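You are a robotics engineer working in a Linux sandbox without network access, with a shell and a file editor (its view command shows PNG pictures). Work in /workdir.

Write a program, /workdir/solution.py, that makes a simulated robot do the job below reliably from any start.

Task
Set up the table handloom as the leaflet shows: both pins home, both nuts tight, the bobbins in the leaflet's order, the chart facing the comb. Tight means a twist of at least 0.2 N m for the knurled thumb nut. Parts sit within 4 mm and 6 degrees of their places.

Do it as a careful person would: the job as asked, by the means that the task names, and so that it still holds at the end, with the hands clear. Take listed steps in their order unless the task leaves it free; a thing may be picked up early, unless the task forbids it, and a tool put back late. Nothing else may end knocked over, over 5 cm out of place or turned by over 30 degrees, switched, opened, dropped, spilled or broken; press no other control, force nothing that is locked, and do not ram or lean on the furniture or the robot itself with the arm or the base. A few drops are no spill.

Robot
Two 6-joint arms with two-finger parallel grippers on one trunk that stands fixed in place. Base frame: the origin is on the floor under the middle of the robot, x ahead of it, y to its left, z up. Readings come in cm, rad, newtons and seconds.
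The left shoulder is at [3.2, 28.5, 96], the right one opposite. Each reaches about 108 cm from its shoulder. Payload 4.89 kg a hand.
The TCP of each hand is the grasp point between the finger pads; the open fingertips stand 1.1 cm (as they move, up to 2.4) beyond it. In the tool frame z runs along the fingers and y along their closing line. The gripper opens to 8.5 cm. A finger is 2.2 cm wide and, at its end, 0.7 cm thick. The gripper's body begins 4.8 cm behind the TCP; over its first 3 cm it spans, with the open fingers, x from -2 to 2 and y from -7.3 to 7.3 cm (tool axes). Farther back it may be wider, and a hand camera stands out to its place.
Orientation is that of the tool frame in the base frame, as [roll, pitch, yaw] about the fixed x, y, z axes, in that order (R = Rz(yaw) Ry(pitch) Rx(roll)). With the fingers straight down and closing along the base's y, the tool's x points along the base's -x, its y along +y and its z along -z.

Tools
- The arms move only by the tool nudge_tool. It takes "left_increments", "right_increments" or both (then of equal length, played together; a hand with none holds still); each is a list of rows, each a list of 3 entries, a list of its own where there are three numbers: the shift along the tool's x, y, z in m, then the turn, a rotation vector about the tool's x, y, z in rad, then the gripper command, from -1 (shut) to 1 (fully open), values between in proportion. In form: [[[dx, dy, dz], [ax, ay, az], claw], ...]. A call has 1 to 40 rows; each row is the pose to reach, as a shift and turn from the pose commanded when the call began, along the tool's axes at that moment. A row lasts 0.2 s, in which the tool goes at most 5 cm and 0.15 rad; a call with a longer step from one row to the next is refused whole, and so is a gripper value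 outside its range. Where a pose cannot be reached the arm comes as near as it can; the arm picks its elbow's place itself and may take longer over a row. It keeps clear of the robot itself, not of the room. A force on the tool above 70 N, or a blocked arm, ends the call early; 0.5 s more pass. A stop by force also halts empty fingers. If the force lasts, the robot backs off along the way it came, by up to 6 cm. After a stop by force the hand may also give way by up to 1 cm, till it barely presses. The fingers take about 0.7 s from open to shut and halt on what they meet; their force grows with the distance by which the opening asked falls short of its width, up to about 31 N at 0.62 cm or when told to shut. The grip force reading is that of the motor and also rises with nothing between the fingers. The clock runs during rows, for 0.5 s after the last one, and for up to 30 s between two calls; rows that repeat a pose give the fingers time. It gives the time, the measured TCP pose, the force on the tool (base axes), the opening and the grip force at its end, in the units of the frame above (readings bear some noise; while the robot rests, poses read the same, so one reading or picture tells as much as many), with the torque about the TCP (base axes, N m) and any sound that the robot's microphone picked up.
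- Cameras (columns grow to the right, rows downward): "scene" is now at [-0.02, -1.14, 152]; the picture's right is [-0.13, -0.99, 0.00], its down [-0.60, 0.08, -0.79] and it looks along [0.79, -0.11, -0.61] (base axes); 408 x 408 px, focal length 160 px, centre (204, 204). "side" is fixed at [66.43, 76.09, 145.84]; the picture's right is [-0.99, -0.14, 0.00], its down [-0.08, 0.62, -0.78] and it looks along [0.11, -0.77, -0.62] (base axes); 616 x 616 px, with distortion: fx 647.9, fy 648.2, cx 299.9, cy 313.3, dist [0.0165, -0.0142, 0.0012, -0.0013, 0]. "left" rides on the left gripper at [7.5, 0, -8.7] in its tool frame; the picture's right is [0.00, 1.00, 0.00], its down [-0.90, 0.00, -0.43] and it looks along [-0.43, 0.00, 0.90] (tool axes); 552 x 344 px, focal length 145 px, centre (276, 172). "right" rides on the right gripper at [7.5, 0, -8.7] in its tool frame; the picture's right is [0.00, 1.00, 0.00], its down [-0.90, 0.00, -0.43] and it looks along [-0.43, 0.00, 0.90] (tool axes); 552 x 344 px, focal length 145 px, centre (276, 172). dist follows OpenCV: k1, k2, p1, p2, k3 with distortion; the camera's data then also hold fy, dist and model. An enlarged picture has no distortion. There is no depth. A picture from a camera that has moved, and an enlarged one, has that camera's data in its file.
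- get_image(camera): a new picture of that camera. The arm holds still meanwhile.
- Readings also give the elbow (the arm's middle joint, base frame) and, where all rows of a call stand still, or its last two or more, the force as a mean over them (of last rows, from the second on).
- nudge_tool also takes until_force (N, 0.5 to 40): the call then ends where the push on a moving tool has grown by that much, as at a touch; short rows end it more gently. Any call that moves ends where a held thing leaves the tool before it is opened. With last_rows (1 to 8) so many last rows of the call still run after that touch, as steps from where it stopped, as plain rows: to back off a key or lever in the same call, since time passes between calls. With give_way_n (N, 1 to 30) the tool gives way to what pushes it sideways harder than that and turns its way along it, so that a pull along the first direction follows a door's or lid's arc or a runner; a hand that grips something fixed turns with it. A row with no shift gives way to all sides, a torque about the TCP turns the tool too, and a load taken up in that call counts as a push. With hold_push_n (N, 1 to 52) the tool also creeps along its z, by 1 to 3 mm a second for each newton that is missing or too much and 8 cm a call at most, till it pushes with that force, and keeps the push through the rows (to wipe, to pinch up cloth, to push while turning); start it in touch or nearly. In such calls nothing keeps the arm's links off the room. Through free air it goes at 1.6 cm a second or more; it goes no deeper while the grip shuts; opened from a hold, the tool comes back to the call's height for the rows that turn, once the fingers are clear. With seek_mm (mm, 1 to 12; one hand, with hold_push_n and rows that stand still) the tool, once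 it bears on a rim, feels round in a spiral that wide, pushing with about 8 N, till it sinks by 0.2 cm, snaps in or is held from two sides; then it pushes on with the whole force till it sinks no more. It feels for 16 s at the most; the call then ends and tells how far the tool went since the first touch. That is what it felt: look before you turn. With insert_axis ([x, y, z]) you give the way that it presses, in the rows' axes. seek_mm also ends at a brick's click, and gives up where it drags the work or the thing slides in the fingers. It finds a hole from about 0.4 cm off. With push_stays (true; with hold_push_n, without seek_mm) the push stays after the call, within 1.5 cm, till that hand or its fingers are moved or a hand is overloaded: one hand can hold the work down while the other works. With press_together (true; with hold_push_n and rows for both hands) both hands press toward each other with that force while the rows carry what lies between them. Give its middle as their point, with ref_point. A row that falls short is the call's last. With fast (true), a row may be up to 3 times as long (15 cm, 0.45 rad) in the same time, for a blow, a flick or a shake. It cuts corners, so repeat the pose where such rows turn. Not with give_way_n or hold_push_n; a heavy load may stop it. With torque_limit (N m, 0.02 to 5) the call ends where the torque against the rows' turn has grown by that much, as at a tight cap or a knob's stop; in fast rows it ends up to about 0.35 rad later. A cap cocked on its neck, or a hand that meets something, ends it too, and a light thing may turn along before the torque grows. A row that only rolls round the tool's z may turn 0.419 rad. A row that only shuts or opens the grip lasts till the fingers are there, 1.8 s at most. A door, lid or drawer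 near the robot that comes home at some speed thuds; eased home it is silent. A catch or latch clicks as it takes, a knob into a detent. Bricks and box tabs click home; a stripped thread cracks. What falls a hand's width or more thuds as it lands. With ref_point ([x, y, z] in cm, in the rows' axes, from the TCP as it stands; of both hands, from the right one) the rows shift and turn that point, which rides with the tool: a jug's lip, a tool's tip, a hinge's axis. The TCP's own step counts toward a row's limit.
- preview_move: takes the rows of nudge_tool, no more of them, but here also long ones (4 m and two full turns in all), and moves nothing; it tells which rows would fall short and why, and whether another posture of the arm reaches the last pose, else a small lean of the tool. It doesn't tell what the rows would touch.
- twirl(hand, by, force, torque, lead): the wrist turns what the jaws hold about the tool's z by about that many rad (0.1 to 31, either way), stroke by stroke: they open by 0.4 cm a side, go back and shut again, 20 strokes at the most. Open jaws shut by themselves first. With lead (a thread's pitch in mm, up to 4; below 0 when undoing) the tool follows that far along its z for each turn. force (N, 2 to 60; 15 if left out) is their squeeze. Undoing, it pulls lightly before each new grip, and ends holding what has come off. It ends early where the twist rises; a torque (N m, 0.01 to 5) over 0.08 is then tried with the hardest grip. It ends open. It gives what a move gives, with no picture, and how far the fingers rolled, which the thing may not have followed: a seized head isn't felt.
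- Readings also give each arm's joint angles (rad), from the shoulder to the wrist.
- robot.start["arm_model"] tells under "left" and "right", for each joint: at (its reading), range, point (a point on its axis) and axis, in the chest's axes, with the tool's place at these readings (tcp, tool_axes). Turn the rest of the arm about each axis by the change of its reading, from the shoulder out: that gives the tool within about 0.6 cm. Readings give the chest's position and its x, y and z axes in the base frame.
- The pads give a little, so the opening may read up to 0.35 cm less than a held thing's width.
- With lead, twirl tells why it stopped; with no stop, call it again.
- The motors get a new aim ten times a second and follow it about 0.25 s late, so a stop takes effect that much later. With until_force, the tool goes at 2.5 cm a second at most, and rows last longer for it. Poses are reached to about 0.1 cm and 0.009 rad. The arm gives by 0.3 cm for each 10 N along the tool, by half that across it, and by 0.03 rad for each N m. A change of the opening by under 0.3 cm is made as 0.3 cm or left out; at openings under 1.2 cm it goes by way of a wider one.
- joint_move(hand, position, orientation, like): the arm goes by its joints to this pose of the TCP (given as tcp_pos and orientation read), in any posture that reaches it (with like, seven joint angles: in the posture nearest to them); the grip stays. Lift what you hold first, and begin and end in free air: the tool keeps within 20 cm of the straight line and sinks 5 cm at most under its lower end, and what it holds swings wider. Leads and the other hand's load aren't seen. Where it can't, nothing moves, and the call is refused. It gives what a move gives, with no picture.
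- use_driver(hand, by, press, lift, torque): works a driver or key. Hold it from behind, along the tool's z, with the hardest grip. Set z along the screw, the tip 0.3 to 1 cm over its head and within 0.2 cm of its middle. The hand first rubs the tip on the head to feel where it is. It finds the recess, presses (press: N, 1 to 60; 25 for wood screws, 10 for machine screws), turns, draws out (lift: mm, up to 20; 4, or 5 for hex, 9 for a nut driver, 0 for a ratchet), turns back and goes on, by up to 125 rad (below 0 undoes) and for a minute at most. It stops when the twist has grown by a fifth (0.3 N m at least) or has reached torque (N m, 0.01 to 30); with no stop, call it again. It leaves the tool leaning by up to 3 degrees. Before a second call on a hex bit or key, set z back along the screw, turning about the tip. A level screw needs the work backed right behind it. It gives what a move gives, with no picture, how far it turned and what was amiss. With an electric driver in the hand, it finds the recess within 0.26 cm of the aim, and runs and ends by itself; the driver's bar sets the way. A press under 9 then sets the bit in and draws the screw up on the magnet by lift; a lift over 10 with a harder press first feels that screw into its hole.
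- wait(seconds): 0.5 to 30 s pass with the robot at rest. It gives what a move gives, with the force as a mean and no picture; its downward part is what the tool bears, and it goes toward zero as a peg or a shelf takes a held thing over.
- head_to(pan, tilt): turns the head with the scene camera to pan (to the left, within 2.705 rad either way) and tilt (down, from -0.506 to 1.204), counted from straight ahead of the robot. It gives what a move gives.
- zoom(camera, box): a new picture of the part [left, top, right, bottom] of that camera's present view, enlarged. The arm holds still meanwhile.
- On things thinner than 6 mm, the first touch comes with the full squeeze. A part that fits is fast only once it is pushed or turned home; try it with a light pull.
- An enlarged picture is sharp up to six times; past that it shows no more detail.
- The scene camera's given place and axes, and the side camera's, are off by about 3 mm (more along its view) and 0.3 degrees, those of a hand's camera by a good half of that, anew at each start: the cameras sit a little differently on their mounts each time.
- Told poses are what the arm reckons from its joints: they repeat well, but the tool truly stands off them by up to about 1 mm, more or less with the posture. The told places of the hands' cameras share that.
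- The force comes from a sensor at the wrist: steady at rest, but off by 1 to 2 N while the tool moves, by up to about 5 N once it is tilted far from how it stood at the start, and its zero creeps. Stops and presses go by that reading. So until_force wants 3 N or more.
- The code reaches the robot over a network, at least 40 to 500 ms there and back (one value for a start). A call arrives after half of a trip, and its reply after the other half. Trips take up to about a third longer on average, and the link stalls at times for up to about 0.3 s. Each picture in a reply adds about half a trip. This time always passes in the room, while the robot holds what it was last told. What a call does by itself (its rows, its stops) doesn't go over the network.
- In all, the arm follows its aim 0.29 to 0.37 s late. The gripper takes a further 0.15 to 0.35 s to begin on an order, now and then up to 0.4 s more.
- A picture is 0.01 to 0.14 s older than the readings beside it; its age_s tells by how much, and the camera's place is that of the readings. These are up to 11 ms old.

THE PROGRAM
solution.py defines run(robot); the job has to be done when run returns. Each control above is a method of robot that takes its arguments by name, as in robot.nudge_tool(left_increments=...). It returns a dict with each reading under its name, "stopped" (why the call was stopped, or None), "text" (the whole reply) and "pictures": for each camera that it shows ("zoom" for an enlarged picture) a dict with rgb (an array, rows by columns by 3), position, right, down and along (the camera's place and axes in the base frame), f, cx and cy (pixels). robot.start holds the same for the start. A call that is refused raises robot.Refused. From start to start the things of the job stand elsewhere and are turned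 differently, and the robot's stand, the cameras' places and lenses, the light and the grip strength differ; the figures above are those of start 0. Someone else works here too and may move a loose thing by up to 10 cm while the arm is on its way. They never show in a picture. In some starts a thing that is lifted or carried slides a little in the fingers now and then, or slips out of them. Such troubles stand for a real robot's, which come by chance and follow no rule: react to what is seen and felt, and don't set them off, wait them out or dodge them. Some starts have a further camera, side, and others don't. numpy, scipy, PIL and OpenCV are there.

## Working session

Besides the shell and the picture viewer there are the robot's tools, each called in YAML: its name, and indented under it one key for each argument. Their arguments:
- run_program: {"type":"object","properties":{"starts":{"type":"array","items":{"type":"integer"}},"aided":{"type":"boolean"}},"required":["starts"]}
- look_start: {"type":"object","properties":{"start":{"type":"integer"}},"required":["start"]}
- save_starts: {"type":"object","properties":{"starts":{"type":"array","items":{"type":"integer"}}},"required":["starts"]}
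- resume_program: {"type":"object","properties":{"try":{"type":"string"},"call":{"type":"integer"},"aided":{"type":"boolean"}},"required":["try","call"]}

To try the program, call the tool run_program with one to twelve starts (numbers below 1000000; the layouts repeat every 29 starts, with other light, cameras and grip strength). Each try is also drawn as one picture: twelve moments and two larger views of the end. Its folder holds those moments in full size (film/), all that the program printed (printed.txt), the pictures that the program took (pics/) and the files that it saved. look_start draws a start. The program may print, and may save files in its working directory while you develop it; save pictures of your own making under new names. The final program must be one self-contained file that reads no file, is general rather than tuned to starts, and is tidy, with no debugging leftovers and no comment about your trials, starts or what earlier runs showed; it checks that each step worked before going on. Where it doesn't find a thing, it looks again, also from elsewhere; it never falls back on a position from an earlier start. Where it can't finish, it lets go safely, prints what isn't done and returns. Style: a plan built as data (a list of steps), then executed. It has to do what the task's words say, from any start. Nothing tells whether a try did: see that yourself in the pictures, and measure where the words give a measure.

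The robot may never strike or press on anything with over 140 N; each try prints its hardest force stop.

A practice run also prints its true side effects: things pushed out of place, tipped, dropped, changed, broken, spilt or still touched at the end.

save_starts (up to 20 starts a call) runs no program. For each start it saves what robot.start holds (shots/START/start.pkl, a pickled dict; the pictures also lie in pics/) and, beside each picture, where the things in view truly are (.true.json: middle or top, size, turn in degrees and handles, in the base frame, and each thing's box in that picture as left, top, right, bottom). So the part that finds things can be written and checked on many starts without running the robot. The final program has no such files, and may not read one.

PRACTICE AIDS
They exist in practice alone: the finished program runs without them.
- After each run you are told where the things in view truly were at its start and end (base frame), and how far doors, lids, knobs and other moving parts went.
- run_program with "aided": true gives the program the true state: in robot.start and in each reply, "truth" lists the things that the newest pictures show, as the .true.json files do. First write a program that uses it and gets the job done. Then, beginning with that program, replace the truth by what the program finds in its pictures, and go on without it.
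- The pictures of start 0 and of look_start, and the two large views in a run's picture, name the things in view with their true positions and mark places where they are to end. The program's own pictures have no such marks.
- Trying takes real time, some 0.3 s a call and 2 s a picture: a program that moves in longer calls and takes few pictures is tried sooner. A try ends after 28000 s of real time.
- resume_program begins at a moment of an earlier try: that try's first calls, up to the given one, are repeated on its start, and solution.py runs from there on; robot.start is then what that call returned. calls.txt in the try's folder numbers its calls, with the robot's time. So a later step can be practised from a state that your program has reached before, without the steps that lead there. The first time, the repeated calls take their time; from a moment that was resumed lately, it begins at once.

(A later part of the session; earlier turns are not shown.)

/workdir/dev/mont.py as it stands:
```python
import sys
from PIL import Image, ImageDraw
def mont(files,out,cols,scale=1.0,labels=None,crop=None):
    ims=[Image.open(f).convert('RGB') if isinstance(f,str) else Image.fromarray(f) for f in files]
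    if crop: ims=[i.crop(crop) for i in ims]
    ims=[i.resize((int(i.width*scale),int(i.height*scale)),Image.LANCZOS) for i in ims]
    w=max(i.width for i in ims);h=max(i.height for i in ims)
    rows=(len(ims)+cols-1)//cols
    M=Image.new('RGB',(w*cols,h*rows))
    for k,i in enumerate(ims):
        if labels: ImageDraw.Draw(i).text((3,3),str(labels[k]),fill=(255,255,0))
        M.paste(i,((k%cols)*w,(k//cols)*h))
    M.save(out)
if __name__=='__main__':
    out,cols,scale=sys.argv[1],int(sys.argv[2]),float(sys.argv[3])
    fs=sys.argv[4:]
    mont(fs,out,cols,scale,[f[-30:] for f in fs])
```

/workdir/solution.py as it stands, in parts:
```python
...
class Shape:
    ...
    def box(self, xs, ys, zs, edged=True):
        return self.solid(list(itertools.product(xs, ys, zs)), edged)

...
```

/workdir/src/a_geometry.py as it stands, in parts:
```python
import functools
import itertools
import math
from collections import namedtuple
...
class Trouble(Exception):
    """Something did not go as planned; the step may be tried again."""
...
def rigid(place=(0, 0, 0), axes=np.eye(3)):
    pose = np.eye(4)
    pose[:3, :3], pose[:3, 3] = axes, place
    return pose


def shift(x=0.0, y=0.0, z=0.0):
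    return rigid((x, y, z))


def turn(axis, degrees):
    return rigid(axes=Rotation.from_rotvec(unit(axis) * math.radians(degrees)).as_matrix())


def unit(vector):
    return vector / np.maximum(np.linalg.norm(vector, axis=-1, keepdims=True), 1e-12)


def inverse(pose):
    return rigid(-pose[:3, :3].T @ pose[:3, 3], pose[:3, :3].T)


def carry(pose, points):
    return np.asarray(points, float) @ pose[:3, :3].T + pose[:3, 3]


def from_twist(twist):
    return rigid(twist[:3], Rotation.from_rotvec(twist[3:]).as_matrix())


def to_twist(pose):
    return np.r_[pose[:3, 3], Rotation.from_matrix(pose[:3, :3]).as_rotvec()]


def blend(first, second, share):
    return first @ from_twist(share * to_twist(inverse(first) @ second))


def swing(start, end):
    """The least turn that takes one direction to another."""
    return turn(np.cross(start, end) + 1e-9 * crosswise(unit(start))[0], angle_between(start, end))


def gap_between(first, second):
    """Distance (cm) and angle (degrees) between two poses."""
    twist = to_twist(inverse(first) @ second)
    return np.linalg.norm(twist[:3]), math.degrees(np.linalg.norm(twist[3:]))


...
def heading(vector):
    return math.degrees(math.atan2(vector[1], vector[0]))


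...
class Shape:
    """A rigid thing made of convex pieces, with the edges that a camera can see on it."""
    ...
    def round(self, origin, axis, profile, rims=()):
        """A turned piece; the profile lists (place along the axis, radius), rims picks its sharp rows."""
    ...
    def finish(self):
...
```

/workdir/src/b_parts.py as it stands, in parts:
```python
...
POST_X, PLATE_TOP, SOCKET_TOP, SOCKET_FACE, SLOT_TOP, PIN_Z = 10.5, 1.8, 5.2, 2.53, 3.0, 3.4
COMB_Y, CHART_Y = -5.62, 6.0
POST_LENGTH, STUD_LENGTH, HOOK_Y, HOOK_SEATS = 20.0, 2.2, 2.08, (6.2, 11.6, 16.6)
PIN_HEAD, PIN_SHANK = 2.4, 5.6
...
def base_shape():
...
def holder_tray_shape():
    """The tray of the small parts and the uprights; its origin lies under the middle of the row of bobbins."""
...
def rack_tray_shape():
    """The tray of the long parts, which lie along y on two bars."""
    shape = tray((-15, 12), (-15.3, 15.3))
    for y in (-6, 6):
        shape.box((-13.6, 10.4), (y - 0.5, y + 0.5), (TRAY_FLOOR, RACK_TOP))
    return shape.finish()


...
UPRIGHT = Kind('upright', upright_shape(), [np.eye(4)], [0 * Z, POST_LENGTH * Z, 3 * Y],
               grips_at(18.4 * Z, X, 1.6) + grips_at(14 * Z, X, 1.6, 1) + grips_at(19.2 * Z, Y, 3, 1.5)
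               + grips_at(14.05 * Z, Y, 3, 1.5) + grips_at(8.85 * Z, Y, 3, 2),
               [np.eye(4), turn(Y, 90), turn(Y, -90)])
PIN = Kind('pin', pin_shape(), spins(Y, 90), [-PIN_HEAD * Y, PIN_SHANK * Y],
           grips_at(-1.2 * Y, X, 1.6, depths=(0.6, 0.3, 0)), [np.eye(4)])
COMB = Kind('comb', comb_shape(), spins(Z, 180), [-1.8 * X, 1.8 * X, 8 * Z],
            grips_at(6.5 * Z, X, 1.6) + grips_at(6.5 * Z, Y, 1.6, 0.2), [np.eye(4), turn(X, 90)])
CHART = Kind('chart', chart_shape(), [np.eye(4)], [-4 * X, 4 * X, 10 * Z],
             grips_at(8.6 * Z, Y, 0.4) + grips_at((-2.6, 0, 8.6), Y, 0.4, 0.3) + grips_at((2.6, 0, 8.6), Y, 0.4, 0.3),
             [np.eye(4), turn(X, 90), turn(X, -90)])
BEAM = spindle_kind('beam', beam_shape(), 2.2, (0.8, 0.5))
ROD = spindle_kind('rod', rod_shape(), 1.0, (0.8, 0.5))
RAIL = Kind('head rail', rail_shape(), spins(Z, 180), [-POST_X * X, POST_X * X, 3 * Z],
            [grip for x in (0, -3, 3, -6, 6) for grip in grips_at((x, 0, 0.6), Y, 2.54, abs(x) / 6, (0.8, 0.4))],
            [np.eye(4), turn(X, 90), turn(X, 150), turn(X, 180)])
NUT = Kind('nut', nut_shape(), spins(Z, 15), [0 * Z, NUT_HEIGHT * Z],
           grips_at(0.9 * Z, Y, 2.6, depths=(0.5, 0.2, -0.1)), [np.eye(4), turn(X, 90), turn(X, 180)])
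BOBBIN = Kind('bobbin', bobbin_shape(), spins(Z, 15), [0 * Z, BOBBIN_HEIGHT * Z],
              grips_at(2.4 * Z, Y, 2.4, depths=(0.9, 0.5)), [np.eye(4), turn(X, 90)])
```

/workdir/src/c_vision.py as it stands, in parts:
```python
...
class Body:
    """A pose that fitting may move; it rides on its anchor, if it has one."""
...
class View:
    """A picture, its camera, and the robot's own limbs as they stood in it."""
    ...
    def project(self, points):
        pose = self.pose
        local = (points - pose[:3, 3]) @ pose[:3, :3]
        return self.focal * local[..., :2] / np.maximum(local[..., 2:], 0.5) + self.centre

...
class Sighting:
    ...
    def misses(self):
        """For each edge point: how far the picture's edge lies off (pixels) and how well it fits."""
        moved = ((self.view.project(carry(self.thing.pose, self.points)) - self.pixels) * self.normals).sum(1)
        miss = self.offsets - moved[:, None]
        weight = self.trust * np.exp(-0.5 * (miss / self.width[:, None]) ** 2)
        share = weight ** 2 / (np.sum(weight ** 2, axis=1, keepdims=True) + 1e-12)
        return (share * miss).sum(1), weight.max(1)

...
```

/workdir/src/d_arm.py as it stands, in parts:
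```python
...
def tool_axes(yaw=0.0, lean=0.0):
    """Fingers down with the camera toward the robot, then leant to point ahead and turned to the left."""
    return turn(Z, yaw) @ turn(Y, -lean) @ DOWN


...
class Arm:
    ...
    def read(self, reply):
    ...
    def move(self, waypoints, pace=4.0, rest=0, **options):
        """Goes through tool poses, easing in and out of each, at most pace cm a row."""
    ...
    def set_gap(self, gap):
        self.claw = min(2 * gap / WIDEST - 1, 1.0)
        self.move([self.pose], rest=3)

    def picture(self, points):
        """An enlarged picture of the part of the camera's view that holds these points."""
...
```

```bash
cd /workdir && cat > src/e_bench.py <<'E'


# ---------------------------------------------------------------- the bench: what is where, and ways through it

TABLE_TOP = 74.0
OPENING, AMPLE = 1.4, 0.6
BACK_OFF, LOOK_OFF = shift(z=-3), shift(-2.5, 0, -6)
EASY_AIM = tool_axes(lean=15)[:3, 2]
CUBE = np.array(list(itertools.product((-1, 1), repeat=3)))
ROOM_SHAPE = Shape(50).box((30, 160), (-110, 110), (-8, 0), False).box((106, 160), (-110, 110), (50, 90), False).finish()


def cheapest(options, surcharge):
    """Of (cost, option) pairs, the one whose cost and surcharge together are about the least."""
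    best = (math.inf, None)
    for cost, option in sorted(options, key=lambda pair: pair[0]):
        if cost + 0.15 >= best[0]:
            break
        best = min(best, (cost + surcharge(option), option), key=lambda pair: pair[0])
    return best


class Bench:
    """The two arms and everything that has been found on the table."""

    def __init__(self, robot):
        self.robot = robot
        self.arms = [Arm(robot, 'left', 1), Arm(robot, 'right', -1)]
        self.surroundings = Body(shift(z=TABLE_TOP), shape=ROOM_SHAPE, name='table and shelf')
        self.things, self.loom = [], {}

    @property
    def base(self):
        return self.loom['base']

    def other(self, arm):
        return self.arms[arm is self.arms[0]]

    def holder(self, part):
        return next((arm for arm in self.arms if arm.load is part), None)

    def obstacles(self, arm, part=None):
        things = [self.surroundings] + [thing for thing in self.things if thing is not part]
        return [(thing.shape, thing.pose) for thing in things] + self.other(arm).limbs()

    @staticmethod
    def room(movers, obstacles, enough):
        for shape, pose in movers:
            back = inverse(pose)
            for other, place in obstacles:
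                enough = shape.room(other, back @ place, enough)
        return enough

    def is_clear(self, arm, route):
        """Whether the arm and its load pass along the route, with more room the farther from its ends."""
        obstacles, roll = self.obstacles(arm, arm.load), None
        for start, end in itertools.pairwise(route):
            distance, angle = gap_between(start, end)
            for share in np.linspace(0, 1, 2 + int(max(distance / 1.5, angle / 6)))[1:]:
                tool = blend(start, end, share)
                posture = arm.posture(tool)
                if not posture or (roll is not None and abs(posture.roll - roll) > 1):
                    return False
                roll = posture.roll
                load = [(arm.load.shape, tool @ arm.load.local)] if arm.load else []
                need = min(1.8, 0.25 * min(gap_between(tool, route[at])[0] for at in (0, -1)) - 0.15)
                if self.room(arm.limbs(tool) + load, obstacles, need) < need:
                    return False
        return True

    def route(self, arm, target):
        """The lowest clear way to a tool pose: straight, or up, across and down."""
        start = arm.pose
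        detours = itertools.product((3, 7, 12, 18, 25, 33), (0, 8, 18), (False, True))
        routes = [[start, target]]
        for rise, pull, upright in sorted(detours, key=lambda detour: detour[0] + detour[1] + 30 * detour[2]):
            height = max(start[2, 3], target[2, 3]) + rise - 3
            first, last = (shift(-pull, 0, max(height - end[2, 3], 2)) @ end for end in (start, target))
            between = [rigid((first[:3, 3] + last[:3, 3]) / 2) @ tool_axes(lean=15)] if upright else []
            routes.append([start, first] + between + [last, target])
        return next((route for route in routes if self.is_clear(arm, route)), None)

    def travel(self, arm, target):
        route = self.route(arm, target)
        if route is None:
            raise Trouble(f'the {arm.name} hand has no clear way')
        arm.move(route[1:])
        if gap_between(arm.pose, target)[0] > 0.6:
            raise Trouble(f'the {arm.name} hand did not arrive ({arm.stopped})')

    def lookout(self, arm):
        """Where an idle hand waits, with its camera on the loom."""
        x, y = self.base.pose[:2, 3]
        return shift(min(x - 3, 76), y + 40 * arm.side, TABLE_TOP + 32) @ turn(X, -30 * arm.side) @ DOWN

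    def park(self, arm):
        if gap_between(arm.pose, self.lookout(arm))[0] > 3:
            self.travel(arm, self.lookout(arm))

    def look(self, arm, regions, watched=None):
        """Pictures of each region by the working hand's camera, and of one more by the idle hand's."""
        watcher = self.other(arm)
        limbs = arm.limbs() + watcher.limbs()
        views = [View(arm.picture(region), arm.mount, limbs) for region in regions]
        if watched is not None:
            views.append(View(watcher.picture(watched), Body(watcher.mount.pose, CAMERA), limbs))
        return views


def around(points, margin):
    return (np.reshape(points, (-1, 1, 3)) + margin * CUBE).reshape(-1, 3)


def extent(thing, margin):
    return around(carry(thing.pose, thing.shape.middle + CUBE * (thing.shape.high - thing.shape.middle)), margin)


class Stop:
    """A pose in which a part is taken or left, and the offsets by which it comes there."""

    def __init__(self, bench, part, pose, way=(3 * Z,), plumb=False, blockers=()):
        self.bench, self.part, self.pose, self.way = bench, part, pose, way
        self.plumb, self.blockers, self.known = plumb, list(blockers), {}
        self.poses = pose @ np.array(part.kind.twins)

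    def awkwardness(self, grip):
        """For each way round that the part may lie, how far the tool is from hanging easily."""
        tools = self.poses @ grip.pose
        lean = np.arccos(np.clip(tools[:, :3, 2] @ EASY_AIM, -1, 1))
        return np.where(self.plumb & (tools[:, 2, 2] > -0.995), np.inf, (lean / 0.7) ** 2 + 0.4 * (1 + tools[:, 0, 0]))

    def hindrance(self, arm, grip, pose):
        tool, opened = pose @ grip.pose, grip.width + OPENING
        stations = [(tool @ offset, opened, [(self.part.shape, pose)]) for offset in (np.eye(4), BACK_OFF, LOOK_OFF)]
        stations += [(shift(*offset) @ tool, grip.width, []) for offset in self.way]
        postures = [arm.posture(station[0]) for station in stations]
        if not all(postures):
            return math.inf
        obstacles, room = self.bench.obstacles(arm, self.part)[:-3] + self.blockers, AMPLE
        for station, gap, part in stations:
            room = self.bench.room(arm.limbs(station, gap), obstacles + part, room)
            if room < 0.1:
                return math.inf
        return 2 * (AMPLE - room) + max(2 * max(0.8 - posture.elbow, 0) + 2 * max(abs(posture.sway) - 0.8, 0)
                                        + max(abs(posture.roll) - 2.2, 0) for posture in postures)

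    def best(self, arm, grip):
        """The cost of this grip here, and the part's pose that goes with it."""
        key = (arm.name, grip.pose.tobytes())
        if key not in self.known:
            self.known[key] = cheapest(zip(self.awkwardness(grip), self.poses), lambda pose: self.hindrance(arm, grip, pose))
        return self.known[key]


def best_hold(holds, stops):
    """Of (arm, grip) pairs, the easiest one that serves at all these stops, or None."""
    def surcharge(hold):
        total = 0.0
        for stop in stops:
            total += stop.best(*hold)[0] - stop.awkwardness(hold[1]).min() if total < math.inf else 0
        return total

    return cheapest([(hold[1].cost + sum(stop.awkwardness(hold[1]).min() for stop in stops), hold) for hold in holds],
                    surcharge)[1]
E
cat > src/g_steps.py <<'E'


# ---------------------------------------------------------------- the loom's seats

Seat = namedtuple('Seat', 'name kind marks way')
SIDES = {'left': -POST_X, 'right': POST_X}


def on_uprights(y, z):
    return [(f'{side} upright', (0, y, z)) for side in SIDES]


def from_above(depth):
    return [(0, 0, depth + 1.6), (0, 0, depth + 0.3)]


def over_hook(side):
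    return [(0, 0.9 * side, 3.0), (0, 0.25 * side, 1.7), (0, 0.05 * side, 0.6)]


def seat_pose(bench, seat):
    """Where the part belongs, by the places of the parts that bear it."""
    marks = np.array([carry(bench.loom[host].pose, point) for host, point in seat.marks])
    axes = rigid(axes=bench.base.pose[:3, :3])
    if len(marks) > 1:
        axes = swing(axes[:3, 0], marks[1] - marks[0]) @ axes
    return shift(*marks.mean(0)) @ axes


def seat_stop(bench, seat, part):
    way = carry(rigid(axes=bench.base.pose[:3, :3]), seat.way)
    return Stop(bench, part, seat_pose(bench, seat), way, plumb=seat.kind is NUT)


def misplacement(kind, pose, goal):
    """How far the part's ends lie from where they belong, whichever way round it lies."""
    return min(np.linalg.norm(carry(pose @ twin, kind.keys) - carry(goal, kind.keys), axis=1).max() for twin in kind.twins)


# ---------------------------------------------------------------- taking and leaving parts

def pick(bench, arm, grip, source):
    part = source.part
    twin = inverse(part.pose) @ source.best(arm, grip)[1]
    bench.park(bench.other(arm))
    bench.travel(arm, part.pose @ twin @ grip.pose @ LOOK_OFF)
    arm.set_gap(grip.width + OPENING)
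    part.put(part.pose, ON_TABLE)
    adjust([part], [part], bench.look(arm, [extent(part, 1.5)]), bench.things)
    tool = part.pose @ twin @ grip.pose
    arm.move([tool @ BACK_OFF])
    arm.move([tool], pace=0.5, until_force=5)
    if gap_between(arm.pose, tool)[0] > 0.3:
        raise Trouble(f'the fingers met something on the way to the {part.name}')
    miss = to_twist(inverse(arm.pose) @ tool) * (1, 0, 1, 0, 1, 0)
    arm.set_gap(0)
    if abs(arm.gap - grip.width) > 0.35:
        raise Trouble(f'the fingers missed the {part.name}')
    part.put(arm.pose @ from_twist(miss) @ inverse(grip.pose), IN_HAND, arm.hand, carry(grip.pose, 1.5 * Z))
    arm.load = part
    arm.move([shift(*offset) @ arm.pose for offset in source.way[::-1]], pace=1.0)


def sight_seat(bench, arm, seat, part, regions):
    """Fits the part and the parts that bear it to new pictures from both hands."""
    hosts = [bench.loom[host] for host, _ in seat.marks]
    free = list(dict.fromkeys([bench.base, part] + hosts))
    views = bench.look(arm, regions, np.vstack(regions + [extent(part, 1)]))
    adjust(free + [views[-1].mount], list(dict.fromkeys(free + list(bench.loom.values()))), views, bench.things)


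def line_up(bench, arm, seat, twin):
    """Brings the held part over its seat and gives the tool pose in which it is home."""
    part = arm.load

    def home():
        return seat_pose(bench, seat) @ twin @ inverse(part.local)

    hover = shift(*seat_stop(bench, seat, part).way[0])
    bench.travel(arm, hover @ home())
    for _ in range(3):
        marks = [carry(bench.loom[host].pose, point) for host, point in seat.marks]
        sight_seat(bench, arm, seat, part, [around([mark, carry(hover, mark)], 2.5) for mark in marks])
        distance, angle = gap_between(arm.pose, hover @ home())
        if distance < 0.35 and angle < 1.5:
            break
        arm.move([shift(z=0.5) @ hover @ home(), hover @ home()], pace=1.0)
    return home()


def let_go(bench, arm):
    arm.set_gap(arm.gap + OPENING)
    arm.load = None
    arm.move([arm.pose @ BACK_OFF, arm.pose @ LOOK_OFF], pace=1.5)


def install(bench, seat):
    spare = [thing for thing in bench.things if thing.kind is seat.kind and thing not in bench.loom.values()]
    part = min(spare, key=lambda thing: np.linalg.norm(thing.middle - seat_pose(bench, seat)[:3, 3]))
    source, goal = Stop(bench, part, part.pose), seat_stop(bench, seat, part)
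    hold = best_hold([(arm, grip) for arm in bench.arms for grip in part.kind.grips], [source, goal])
    if not hold:
        raise Trouble(f'no grip takes the {seat.name} to its seat')
    arm, grip = hold
    twin = inverse(goal.pose) @ goal.best(arm, grip)[1]
    pick(bench, arm, grip, source)
    home = line_up(bench, arm, seat, twin)
    way = [shift(*offset) @ home for offset in goal.way]
    inward = -unit(goal.way[-1])
    arm.move(way[1:] + [shift(*0.12 * inward) @ home], pace=0.5, until_force=5)
    short = (home[:3, 3] - arm.pose[:3, 3]) @ inward
    print('short', short)
    if short > 0.25:
        raise Trouble(f'the {seat.name} did not go in')
    part.put(seat_pose(bench, seat), ON_LOOM, bench.base, np.zeros(3))
    bench.loom[seat.name] = part
    let_go(bench, arm)
    sight_seat(bench, arm, seat, part, [extent(part, 2)])
    print('misplaced', misplacement(part.kind, part.pose, seat_pose(bench, seat)))


SEATS = [
    *(Seat(f'{side} upright', UPRIGHT, [('base', (x, 0, PLATE_TOP))], from_above(SOCKET_TOP - PLATE_TOP)) for side, x in SIDES.items()),
    *(Seat(f'{side} pin', PIN, [('base', (x, -SOCKET_FACE, PIN_Z))], [(0, -PIN_SHANK - 1.2, 0), (0, -PIN_SHANK - 0.3, 0)]) for side, x in SIDES.items()),
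    Seat('comb', COMB, [('base', (0, COMB_Y, PLATE_TOP))], from_above(SLOT_TOP - PLATE_TOP)),
    Seat('chart', CHART, [('base', (0, CHART_Y, PLATE_TOP))], from_above(SLOT_TOP - PLATE_TOP)),
    Seat('lower beam', BEAM, on_uprights(-HOOK_Y, HOOK_SEATS[0] + 0.5), [(0, -2.8, 4.2), (0, -2.0, 3.0), (0, -0.8, 2.2), (0, -0.25, 1.8), (0, -0.05, 0.6)]),
    Seat('front rod', ROD, on_uprights(-HOOK_Y, HOOK_SEATS[1] + 0.5), [(0, -2.6, 2.6), (0, -0.8, 2.1), (0, -0.25, 1.7), (0, -0.05, 0.6)]),
    Seat('back rod', ROD, on_uprights(HOOK_Y, HOOK_SEATS[1] + 0.5), over_hook(1)),
    Seat('upper beam', BEAM, on_uprights(-HOOK_Y, HOOK_SEATS[2] + 0.5), over_hook(-1)),
    Seat('head rail', RAIL, on_uprights(0, POST_LENGTH), from_above(STUD_LENGTH)),
]
E
cat > dev/debug.py <<'E'


# ==== DEV ONLY
import os, pickle, time, traceback
np.set_printoptions(precision=2, suppress=True, linewidth=200)
def show(T): return f'{np.round(T[:3,3],2)}{np.round(Rotation.from_matrix(T[:3,:3]).as_euler("xyz",degrees=True),1)}'
_count = [0]
def overlay(view, sightings, up=1.0):
    im = cv2.resize(view.rgb, None, fx=up, fy=up, interpolation=cv2.INTER_CUBIC); im = (255*(im/255.)**0.7).astype(np.uint8)
    for s in sightings:
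        if s.view is view:
            for p, n, w in zip(view.project(carry(s.thing.pose, s.points)), s.normals, s.misses()[1]):
                q = (p+0.5)*up-0.5; t = n[::-1]*(1,-1)*1.2
                cv2.line(im, tuple(((q-t)*16).astype(int)), tuple(((q+t)*16).astype(int)), (0,255,0) if w > .4 else (255,0,255), 1, cv2.LINE_AA, 4)
    return im
_adjust = adjust
QUIET = [0]
def adjust(free, seen, views, others, *a, **k):
    before = [b.pose.copy() for b in free]
    r = _adjust(free, seen, views, others, *a, **k)
    if QUIET[0]: return r
    _count[0] += 1
    print(f'  fit{_count[0]}', '; '.join(f'{b.name or "cam"} {b.support:.2f} d{carry(b.pose,b.pivot)-carry(p,b.pivot)}{np.degrees(to_twist(b.pose@inverse(p))[3:]).round(1)}' for b, p in zip(free, before)))
    if not os.environ.get('NOPIC'):
        ims = [overlay(v, r) for v in views[:6]]; h = max(i.shape[0] for i in ims)
        cv2.imwrite(f'fit{_count[0]:03d}.jpg', np.hstack([np.pad(i, ((0,h-i.shape[0]),(0,3),(0,0))) for i in ims])[..., ::-1], [cv2.IMWRITE_JPEG_QUALITY, 85])
    return r
_move = Arm.move
def _logged(self, waypoints, *a, **k):
    r = _move(self, waypoints, *a, **k); T = waypoints[-1]
    if k.get('until_force') or k.get('hold_push_n') or k.get('torque_limit') or self.stopped or VERBOSE:
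        print(f'  t{r["time_s"]} {self.name} -> {show(T)} err{self.pose[:3,3]-T[:3,3]} F{self.force} M{self.torque} gap{self.gap} {self.stopped or ""}')
    return r
Arm.move = _logged
VERBOSE = False
class Counted:
    def __init__(self, robot): self.robot, self.start, self.n = robot, robot.start, 0
    def __getattr__(self, name):
        f = getattr(self.robot, name)
        if name == 'Refused': return f
        def call(**k):
            self.n += 1; r = f(**k)
            for line in r.get('text', '').split('\n'):
                if 'sound' in line.lower() or 'heard' in line.lower(): print('  SOUND', line[:200])
            return r
        return call
E
cat > dev/stub0.py <<'E'

def seed0(bench):
    L=shift(73.9,23.19,74)@turn(Z,-94.85); R=shift(80.58,-38.885,74)@turn(Z,4.85-90)
    def add(kind,pose): bench.things.append(Body(pose,ON_TABLE,kind.shape,kind.name,kind))
    base=Body(shift(80.55,-7,74)@turn(Z,-90),(0.6,0.6,0.1,0.15,0.15,2),base_shape(),'base'); bench.loom['base']=base
    bench.things+=[base,Body(L,ON_TABLE,holder_tray_shape(),'tray'),Body(R,ON_TABLE,rack_tray_shape(),'rack')]
    for x in(4.5,-8.5): add(UPRIGHT,L@shift(x,16.23,.6))
    for x in(8.5,-5): add(PIN,L@shift(x,-6.3,1.4)@turn(Z,90))
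    add(COMB,L@shift(7.5,7.73,.6)); add(CHART,L@shift(-6.03,7.73,.6))
    for x in(-2.03,10.5): add(NUT,L@shift(x,13.74,.6))
    for x in(-11,-6.6,-2.2,2.2,6.6,11): add(BOBBIN,L@shift(x,0,.6))
    add(RAIL,shift(85.15,-28.66,75.6)@turn(Z,1.2)); add(BEAM,shift(80.15,-33.9,76.7)@turn(Z,4.85)); add(BEAM,shift(80.57,-38.885,76.7)@turn(Z,4.85))
    add(ROD,shift(80.94,-43.37,76.1)@turn(Z,4.85)); add(ROD,shift(88.6,-49.2,75.9)@turn(Z,-159))
    bench.things.append(Body(shift(98.1,-15.8,74.8)@turn(Z,-11.4)@turn(Y,30),shape=Shape(2).box((0,1),(0,42),(0,30)).finish(),name='leaflet'))
    bench.arms[0].mount.put(shift(-.024,-.115,.064)@turn(X,-.33)@turn(Z,.06),CAMERA)
    bench.arms[1].mount.put(shift(.03,0,-.05)@turn(X,.19)@turn(Y,-.04)@turn(Z,-.04),CAMERA)
def run(robot):
    robot=Counted(robot)
    bench=Bench(robot); seed0(bench)
    try:
        for seat in SEATS:
            print('==',seat.name,'call',robot.n,round(time.process_time()))
            install(bench,seat)
            pickle.dump([(t.name,t.pose) for t in bench.things],open(f'state_{robot.n}.pkl','wb'))
    except Trouble as e: print('TROUBLE',e)
E
cat > dev/fake.py <<'E'
# kinematic dry run without pictures
import numpy as np,pickle
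from scipy.spatial.transform import Rotation
class Fake:
    def __init__(s,start): s.start=pickle.load(open(f'/workdir/shots/{start}/start.pkl','rb')); s.r=dict(s.start); s.r['stopped']=None; s.r['text']=''; s.width=0
    def nudge_tool(s,**k):
        for h in('left','right'):
            rows=k.get(h+'_increments')
            if not rows: continue
            assert len(rows)<=40
            p=np.zeros(3);q=Rotation.identity()
            for d,a,g in rows:
                assert np.linalg.norm(np.array(d)-p)<=.05 and (Rotation.from_rotvec(a)*q.inv()).magnitude()<=.15
                p=np.array(d);q=Rotation.from_rotvec(a)
            R=Rotation.from_euler('xyz',s.r[h+'_orientation'])
            s.r[h+'_tcp_pos']=np.array(s.r[h+'_tcp_pos'])+100*R.apply(p); s.r[h+'_orientation']=(R*q).as_euler('xyz')
            old=s.r[h+'_finger_gap']; key=h+'g'
            if g>-1: s.r[h+'_finger_gap']=(g+1)*4.25
            elif s.r.get(key,1)>-1: s.r[h+'_finger_gap']=old-1.4
            s.r[key]=g; s.r['time_s']=round(s.r['time_s']+.2*len(rows)+.7,1)
        return dict(s.r)
E
cat > dev/dry.py <<'E'
import sys,glob
sys.path.insert(0,'/workdir/dev')
for _f in sorted(glob.glob('/workdir/src/*.py'))+['/workdir/dev/debug.py','/workdir/dev/stub0.py']: exec(compile(open(_f).read(),_f,'exec'),globals())
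from fake import Fake
os.chdir('/tmp')
Bench.look=lambda *a,**k:[type('V',(),{'mount':None})]
adjust=lambda *a,**k:None
run(Fake(0))
E
time python3 dev/dry.py
```

```text
== left upright call 0 1
  t10.7 left -> [89.33 17.36 94.36][-180.    15.   175.2] err[ 0. -0.  0.] F[0. 0. 0.] M[0. 0. 0.] gap3.0 
  t20.5 left -> [80.19  3.5  95.44][-180.   15. -180.] err[ 0.  0. -0.] F[0. 0. 0.] M[0. 0. 0.] gap1.6 
short -0.12000000000001876
misplaced 0.0
== right upright call 11 1
  t32.3 left -> [90.09 30.35 94.22][-180.    30.   175.2] err[ 0. -0.  0.] F[0. 0. 0.] M[0. 0. 0.] gap3.0 
  t47.1 left -> [ 79.85 -17.5   95.3 ][-180.   30. -180.] err[0. 0. 0.] F[0. 0. 0.] M[0. 0. 0.] gap1.6 
short -0.12000000000000455
misplaced 0.0
== left pin call 21 2
  t60.1 left -> [66.7  12.86 77.48][-180.    30.   -94.9] err[ 0. -0.  0.] F[0. 0. 0.] M[0. 0. 0.] gap3.0 
  t73.1 left -> [75.74  3.5  79.48][-180.   30. -180.] err[0. 0. 0.] F[0. 0. 0.] M[0. 0. 0.] gap1.6 
short -0.12000000000000455
misplaced 0.0
== right pin call 31 2
  t86.1 left -> [67.84 26.31 77.48][-180.    30.   -94.9] err[0. 0. 0.] F[0. 0. 0.] M[0. 0. 0.] gap3.0 
  t100.3 left -> [ 75.74 -17.5   79.48][-180.   30. -180.] err[ 0. -0.  0.] F[0. 0. 0.] M[0. 0. 0.] gap1.6 
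short -0.12000000000000455
misplaced 0.0
== comb call 41 3
  t113.9 left -> [80.61 15.09 82.46][180.   15.  175.2] err[ 0. -0.  0.] F[0. 0. 0.] M[0. 0. 0.] gap3.0 
  t123.7 left -> [74.57 -7.   83.54][-180.   15. -180.] err[ 0. -0.  0.] F[0. 0. 0.] M[0. 0. 0.] gap1.6 
short -0.12000000000000455
misplaced 0.0
== chart call 51 3
  t138.7 left -> [82.17 29.25 84.42][180.   30.   85.1] err[0. 0. 0.] F[0. 0. 0.] M[0. 0. 0.] gap1.7999999999999998 
TROUBLE the left hand has no clear way
real	0m4.731s
user	0m4.744s
sys	0m0.088s
```

```bash
cd /workdir && cat >> dev/debug.py <<'E'
def why(bench, arm, tool):
    names = ['room'] + [t.name for t in bench.things if t is not arm.load] + ['ohand', 'owrist', 'ofore']
    load = [(arm.load.shape, tool @ arm.load.local)] if arm.load else []
    out = []
    for mn, m in zip(['hand', 'wrist', 'fore', 'load'], arm.limbs(tool) + load):
        for n, o in zip(names, bench.obstacles(arm, arm.load)):
            r = Bench.room([m], [o], 1.8)
            if r < 1.8: out.append(f'{mn}/{n} {r:.2f}')
    p = arm.posture(tool)
    print('   at', show(tool), np.array(p[:4]) if p else None, out)
_route = Bench.route
def _r(self, arm, target):
    r = _route(self, arm, target)
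    if r is None: why(self, arm, arm.pose); why(self, arm, target)
    elif VERBOSE: print('  route', [p[:3,3].round() for p in r])
    return r
Bench.route = _r
E
time python3 dev/dry.py | tail -5
```

```text
== chart call 51 3
  t138.7 left -> [82.17 29.25 84.42][180.   30.   85.1] err[0. 0. 0.] F[0. 0. 0.] M[0. 0. 0.] gap1.7999999999999998 
   at [82.17 29.25 87.42][-180.    30.    85.2] [ 1.2   1.85 -0.51 -1.86] ['load/tray 1.80']
   at [86.55 -6.3  88.42][180.  30.  90.] [ 0.58  1.87 -0.5  -1.26] ['load/base 1.60']
TROUBLE the left hand has no clear way
real	0m4.903s
user	0m5.031s
sys	0m0.040s
```

```bash
cd /workdir && python3 - <<'E'
s=open('src/e_bench.py').read()
a=s.index('    def is_clear(self, arm, route):'); b=s.index('    def travel(self, arm, target):')
s=s[:a]+'''    def route(self, arm, target, margin):
        """The shortest clear way to a tool pose through gates above both ends, or None.

        The room that is asked for grows to the margin with the distance from the ends."""
        ends, obstacles = [arm.pose, target], self.obstacles(arm, arm.load)

        def is_free(tool):
            load = [(arm.load.shape, tool @ arm.load.local)] if arm.load else []
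            need = min(margin, 0.25 * min(gap_between(tool, end)[0] for end in ends) - 0.15)
            return self.room(arm.limbs(tool) + load, obstacles, need) >= need

        def is_clear(start, end):
            tools = [blend(start, end, share) for share in np.linspace(0, 1, 2 + int(stride(start, end) / 1.5))]
            postures = [arm.posture(tool) for tool in tools[1:]]
            return (all(postures) and all(abs(one.roll - two.roll) < 1 for one, two in itertools.pairwise(postures))
                    and all(map(is_free, tools[:0:-4])) and all(map(is_free, tools[1:])))

        nodes = ends + [gate for end in ends for gate in gates(arm, end) if arm.posture(gate) and is_free(gate)]
        queue, routes = [(0.0, 0.0, 0, 0)], {}
        while queue and 1 not in routes:
            _, spent, node, before = heapq.heappop(queue)
            if node not in routes and (node == 0 or is_clear(nodes[before], nodes[node])):
                routes[node] = routes[before] + [nodes[node]] if node else []
                for onward in set(range(len(nodes))) - set(routes):
                    cost = spent + stride(nodes[node], nodes[onward]) + 3
                    heapq.heappush(queue, (cost + 1.5 * stride(nodes[onward], target), cost, onward, node))
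        return routes.get(1)

'''+s[b:]
s=s.replace('''        route = self.route(arm, target)
        if route is None:
            raise Trouble(f'the {arm.name} hand has no clear way')
        arm.move(route[1:])''','''        route = self.route(arm, target, 1.8) or self.route(arm, target, 0.7)
        if not route:
            raise Trouble(f'the {arm.name} hand has no clear way')
        arm.move(route)''')
s=s.replace('''class Bench:''','''def stride(start, end):
    distance, angle = gap_between(start, end)
    return math.hypot(distance, angle / 5)


def gates(arm, tool):
    """Poses above a tool pose, drawn back toward the shoulder, and leant or turned for a longer reach."""
    outward = unit((tool[:3, 3] - arm.root) * (1, 1, 0))
    axes = rigid(axes=tool[:3, :3])
    leanings = [axes, turn(np.cross(outward, Z), 20) @ axes, tool_axes(heading(outward), 25)]
    return [tool @ shift(z=-back) for back in (6, 14)] + [
        shift(*tool[:3, 3] + rise * Z - pull * outward) @ leaning
        for rise, pull, leaning in itertools.product((5, 11, 18, 26), (0, 12), leanings)]


class Bench:''')
open('src/e_bench.py','w').write(s)
s=open('src/a_geometry.py').read().replace('import itertools\n','import heapq\nimport itertools\n'); open('src/a_geometry.py','w').write(s)
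s=open('dev/debug.py').read().replace('def _r(self, arm, target):\n    r = _route(self, arm, target)','def _r(self, arm, target, m):\n    r = _route(self, arm, target, m)'); open('dev/debug.py','w').write(s)
E
sed -i 's/^run(Fake(0))/VERBOSE=len(sys.argv)>1\nrun(Fake(0))/' dev/dry.py; time python3 dev/dry.py v | grep -v "^short\|^misp" | grep "route\|==\|TROU\|at " | cut -c1-200
```

```text
== left upright call 0 1
  route [array([ 76., -47., 106.])]
  route [array([ 90.,  17., 101.])]
  route [array([ 80.,   4., 106.]), array([ 80.,   4., 101.])]
== right upright call 11 1
  route [array([ 89.,  30., 101.])]
  route [array([ 90.,  30., 102.]), array([ 80., -18., 111.]), array([ 80., -18., 100.])]
== left pin call 21 2
  route [array([67., 12., 84.])]
  route [array([66.,  3., 85.]), array([69.,  3., 79.])]
== right pin call 31 3
  route [array([68., 25., 84.])]
  route [array([60., -9., 84.]), array([ 69., -18.,  79.])]
== comb call 41 3
  route [array([70., 19., 94.]), array([81., 15., 89.])]
  route [array([65., -0., 91.]), array([75., -7., 86.])]
== chart call 51 4
  route [array([66., -0., 95.]), array([82., 30., 91.])]
  route [array([82., 29., 98.]), array([ 87.,   1., 101.]), array([87., -6., 93.]), array([87., -6., 88.])]
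== lower beam call 61 5
  route [array([ 87.,   2., 104.]), array([ 76.,  33., 106.])]
  route [array([ 86., -33.,  84.])]
  route [array([ 64., -15.,  93.]), array([ 75., -10.,  88.])]
== front rod call 72 6
  route [array([ 65., -17.,  95.]), array([ 83., -43.,  84.])]
  route [array([ 65., -12.,  97.]), array([75., -7., 92.])]
== back rod call 82 7
  route [array([ 75.,  -9., 101.]), array([ 76., -48., 102.]), array([ 88., -49.,  84.])]
   at [ 85.61 -50.35  80.51][-180.    0. -159.] [ 1.11  2.02 -0.   -0.64] []
   at [82.72 -3.8  92.3 ][150.   0.  90.] [ 1.25  2.53 -0.17  1.88] ['load/upright 0.59', 'load/upright 0.59']
  route [array([ 72.,  -9., 103.]), array([ 83.,  -4., 103.]), array([83., -4., 92.])]
== upper beam call 92 14
  route [array([ 68., -12.,  99.]), array([ 83., -39.,  95.]), array([ 83., -39.,  84.])]
  route [array([ 66., -12., 102.]), array([77., -7., 97.])]
== head rail call 102 15
  route [array([ 71., -31., 102.]), array([ 83., -29.,  84.])]
  route [array([ 82., -29.,  99.]), array([ 81., -10., 107.]), array([ 81., -10., 102.])]
real	0m16.612s
user	0m16.582s
sys	0m0.055s
```

```bash
cd /workdir && sed -i 's/return \[(0, 0.9 \* side, 3.0), (0, 0.25 \* side, 1.7)/return [(0, 2.2 * side, 3.0), (0, 0.6 * side, 2.2), (0, 0.25 * side, 1.7)/' src/g_steps.py && cat src/*.py dev/debug.py dev/stub0.py > solution.py
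```

```text
(no output)
```

run_program:
  starts: [0]
  aided: true

```text
start 0: the program ran to its end; ended at 188 s after 93 calls; force stops 0; side effects: table loom chart is still touched; picture: runs/008_start0/film.png
truly, at the start (base frame, cm): loom base middle [80.5, -7.0, 76.6], turned -90.0 degrees; locking pin middle [68.1, 30.1, 75.4], turned -5.0 degrees; loom upright middle [89.7, 17.3, 85.7], turned -95.0 degrees; locking pin middle [67.0, 16.7, 75.4], turned -5.0 degrees; loom upright middle [90.7, 30.3, 85.7], turned -95.0 degrees; warp beam middle [80.1, -33.9, 76.7], turned 5.0 degrees; warp beam middle [80.5, -38.9, 76.7], turned 5.0 degrees; head rail middle [85.1, -28.7, 77.4], turned 1.0 degrees; heddle rod middle [88.6, -49.2, 75.9], turned -159.0 degrees; red wool bobbin middle [73.7, 20.9, 76.4], turned -95.0 degrees; blue wool bobbin middle [73.3, 16.6, 76.4], turned -95.0 degrees; yellow wool bobbin middle [74.4, 29.7, 76.4], turned -95.0 degrees; cream wool bobbin middle [74.8, 34.1, 76.4], turned -95.0 degrees; green wool bobbin middle [73.0, 12.2, 76.4], turned -95.0 degrees; black wool bobbin middle [74.1, 25.3, 76.4], turned -95.0 degrees; carpet chart middle [82.0, 28.5, 79.6], turned -95.0 degrees
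truly, at the end (base frame, cm): loom base middle [80.6, -7.1, 76.6], turned -90.0 degrees; locking pin middle [79.4, -17.6, 77.4], turned -90.0 degrees; loom upright middle [80.5, 3.4, 86.9], turned -90.0 degrees; locking pin middle [79.6, 3.4, 77.3], turned -90.0 degrees; loom upright middle [80.6, -17.6, 86.9], turned -90.0 degrees; warp beam middle [80.1, -33.9, 76.7], turned 5.0 degrees; warp beam middle [80.5, -38.9, 76.7], turned 5.0 degrees; head rail middle [85.1, -28.7, 77.4], turned 1.0 degrees; heddle rod middle [88.6, -49.2, 75.9], turned -159.0 degrees; red wool bobbin middle [73.7, 20.9, 76.4], turned -95.0 degrees; blue wool bobbin middle [73.3, 16.6, 76.4], turned -95.0 degrees; yellow wool bobbin middle [74.4, 29.7, 76.4], turned -95.0 degrees; cream wool bobbin middle [74.8, 34.1, 76.4], turned -95.0 degrees; green wool bobbin middle [73.0, 12.2, 76.4], turned -95.0 degrees; black wool bobbin middle [74.1, 25.3, 76.4], turned -95.0 degrees; carpet chart middle [86.7, -7.0, 82.3], turned -90.0 degrees

  t92.6 left -> [75.64  3.44 79.5 ][-179.7   30.1 -179.7] err[-0.12 -0.01  0.04] F[-1.9 -0.9  1.6] M[0.06 0.03 0.03] gap1.59 
short -0.0043454011807052715
  fit10 base 0.62 d[-0.08  0.01  0.06][-0.  -0.1 -0.4]; pin 0.66 d[-0.08 -0.02  0.03][-0.  -0.  -0.1]; cam 0.00 d[0. 0. 0.][ 0. -0.  0.]
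misplaced 0.0806157759212483
== right pin call 49 3
  fit11 pin 0.76 d[-0.09 -0.19  0.03][ 0.3 -0.   0.2]
  t108.9 left -> [67.76 26.11 77.49][-180.    30.3  -94.7] err[ 0.06  0.06 -0.02] F[0.2 0.1 0.8] M[-0.08  0.    0.04] gap3.0 
  fit12 base 0.58 d[ 0.1  -0.02 -0.09][ 0.1 -0.  -0.2]; pin 0.77 d[ 0.15  0.07 -0.02][ 0.  -0.4 -0.1]; cam 0.00 d[0. 0. 0.][ 0. -0.  0.]
  t124.8 left -> [ 75.47 -17.53  79.56][-179.8   29.7  179.7] err[ 0.01 -0.06  0.03] F[-0.7  0.4  0.4] M[0.09 0.03 0.12] gap1.59 
short -0.13337342641815397
  fit13 base 0.59 d[0.01 0.   0.04][0.  0.  0.6]; pin 0.54 d[-0.07 -0.04 -0.02][ 0.  -0.2  0.6]; cam 0.00 d[0. 0. 0.][ 0.  0. -0.]
misplaced 0.1987807523814732
== comb call 64 4
  fit14 comb 0.78 d[ 0.01  0.02 -0.06][ 0. -0.  0.]
  t141.8 left -> [80.61 15.11 82.4 ][180.   15.  175.2] err[0.01 0.05 0.02] F[-0.3 -0.2  1.4] M[ 0.02 -0.01  0.01] gap3.0 
  fit15 base 0.54 d[ 0.08 -0.03 -0.02][-0.   0.1  0.2]; comb 0.76 d[-0.03  0.06  0.03][-0.  -0.2  0.4]; cam 0.00 d[-0.01 -0.1   0.05][-0.1  0.2 -0. ]
  t154.6 left -> [74.6  -7.1  83.61][-179.9   14.7  180. ] err[ 0.06  0.05 -0.01] F[ 0.2 -0.4  0.2] M[0.04 0.05 0.04] gap1.59 
short -0.1271039712848642
  fit16 base 0.55 d[ 0.03 -0.   -0.09][-0.   0.  -0.2]; comb 0.67 d[ 0.04  0.05 -0.14][ 0.  -0.1  0.4]; cam 0.00 d[ 0.03 -0.19  0.16][-0.1  0.1  0.1]
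misplaced 0.07539916991938038
== chart call 79 5
  fit17 chart 0.72 d[-0.05 -0.06  0.02][-0.1 -0.1  0.1]
  t172.7 left -> [82.11 29.19 84.44][179.9  30.1  85.2] err[-0.01  0.01  0.01] F[-0.2 -1.7 -0.5] M[ 0.19  0.   -0.01] gap1.76 
  fit18 base 0.57 d[ 0.09 -0.14 -0.05][-0.   0.1  0. ]; chart 0.68 d[ 0.    0.19 -0.1 ][-2.3 -0.1  0.3]; cam 0.00 d[-0.09  0.02 -0.08][ 0.  -0.1  0.2]
  fit19 base 0.52 d[ 0.02  0.2  -0.03][ 0.   0.1 -0. ]; chart 0.69 d[-0.02  0.09  0.06][-0.6 -0.1 -0.2]; cam 0.00 d[0.03 0.01 0.03][ 0.1 -0.1  0.2]
  t188.2 left -> [86.74 -6.56 85.44][-179.5   27.5   90.3] err[0.01 0.09 1.79] F[ 0.1 -1.   1. ] M[ 0.1  -0.02 -0.02] gap0.41 stopped in row 8 (left hand): the force on the tool changed by as much as was asked; the commanded pose now lies on the row's line, as far along as the tool got
short 1.6662055826297486
TROUBLE the chart did not go in
```

```bash
cd /workdir && cut -c1-210 runs/008_start0/printed.txt | head -28; python3 dev/mont.py v/a.png 1 1.0 runs/008_start0/fit002.jpg runs/008_start0/fit009.jpg runs/008_start0/fit015.jpg runs/008_start0/fit019.jpg
```

```text
== left upright call 0 1
  fit1 upright 0.71 d[ 0.03  0.11 -0.04][ 0.  -0.1  0.5]
  t13.4 left -> [89.34 17.47 94.32][180.   15.1 175.6] err[ 0.02 -0.   -0.02] F[-0.3 -0.7  1.3] M[0.08 0.01 0.03] gap3.0 
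  fit2 base 0.55 d[-0.15 -0.01 -0.08][-0.1  0.  -0.9]; upright 0.74 d[0.01 0.03 0.03][-0.1 -0.  -0.1]; cam 0.00 d[0. 0. 0.][-0.  0.  0.]
  t25.6 left -> [80.22  3.48 95.3 ][180.   15.1 179.2] err[ 0.05 -0.04  0.2 ] F[-0.4 -0.6  2.4] M[0.08 0.   0.02] gap1.59 
short 0.08194595058989762
  fit3 base 0.66 d[0.1  0.05 0.1 ][-0.2  0.1  0.9]; upright 0.80 d[-0.05  0.06  0.09][0.1 0.  0.5]; cam 0.00 d[-0.02  0.01 -0.07][0.1 0.1 0.1]
misplaced 0.07245669091868205
== right upright call 16 1
  fit4 upright 0.73 d[-0.07  0.06 -0.02][-0.  -0.  -0.2]
  t40.9 left -> [90.02 30.41 94.2 ][-180.   30.  175.] err[ 0.    0.02 -0.  ] F[-0.1 -0.7  1.6] M[0.09 0.11 0.06] gap3.0 
  fit5 base 0.59 d[-0.08 -0.01  0.04][0.  0.  0.4]; upright 0.70 d[-0.11  0.02  0.04][-0.1 -0.4 -0.1]; cam 0.00 d[0. 0. 0.][ 0. -0. -0.]
  t57.6 left -> [ 79.94 -17.44  95.35][-179.9   29.4 -179.5] err[ 0.   -0.05  0.07] F[-0.3 -1.2  3.1] M[0.1  0.15 0.09] gap1.59 
short -0.0529442504630244
  fit6 base 0.64 d[ 0.13  0.02 -0.06][-0.  -0.  -0.5]; upright 0.73 d[ 0.06  0.03 -0.07][ 0.2 -0.2 -0.2]; cam 0.00 d[0. 0. 0.][ 0.  0. -0.]
misplaced 0.0896118907775876
== left pin call 31 2
  fit7 pin 0.70 d[-0.04 -0.24  0.04][0.2 0.  0.2]
  t74.4 left -> [66.67 12.61 77.51][180.   30.2 -94.7] err[ 0.05  0.02 -0.04] F[-0.1  0.9  0.6] M[-0.17 -0.04  0.02] gap3.0 
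  fit8 base 0.60 d[-0.32 -0.05  0.1 ][ 0.1 -0.  -0.1]; pin 0.75 d[ 0.12  0.08 -0.11][0.  0.1 0. ]; cam 0.00 d[0. 0. 0.][ 0. -0.  0.]
  fit9 base 0.53 d[ 0.21  0.02 -0.03][-0.   0.   0.3]; pin 0.80 d[-0.13  0.    0.1 ][ 0.   0.1 -0.1]; cam 0.00 d[ 0.03 -0.09  0.02][-0.   0.1 -0. ]
  t92.6 left -> [75.64  3.44 79.5 ][-179.7   30.1 -179.7] err[-0.12 -0.01  0.04] F[-1.9 -0.9  1.6] M[0.06 0.03 0.03] gap1.59 
short -0.0043454011807052715
  fit10 base 0.62 d[-0.08  0.01  0.06][-0.  -0.1 -0.4]; pin 0.66 d[-0.08 -0.02  0.03][-0.  -0.  -0.1]; cam 0.00 d[0. 0. 0.][ 0. -0.  0.]
misplaced 0.0806157759212483
== right pin call 49 3
  fit11 pin 0.76 d[-0.09 -0.19  0.03][ 0.3 -0.   0.2]
  t108.9 left -> [67.76 26.11 77.49][-180.    30.3  -94.7] err[ 0.06  0.06 -0.02] F[0.2 0.1 0.8] M[-0.08  0.    0.04] gap3.0 
```

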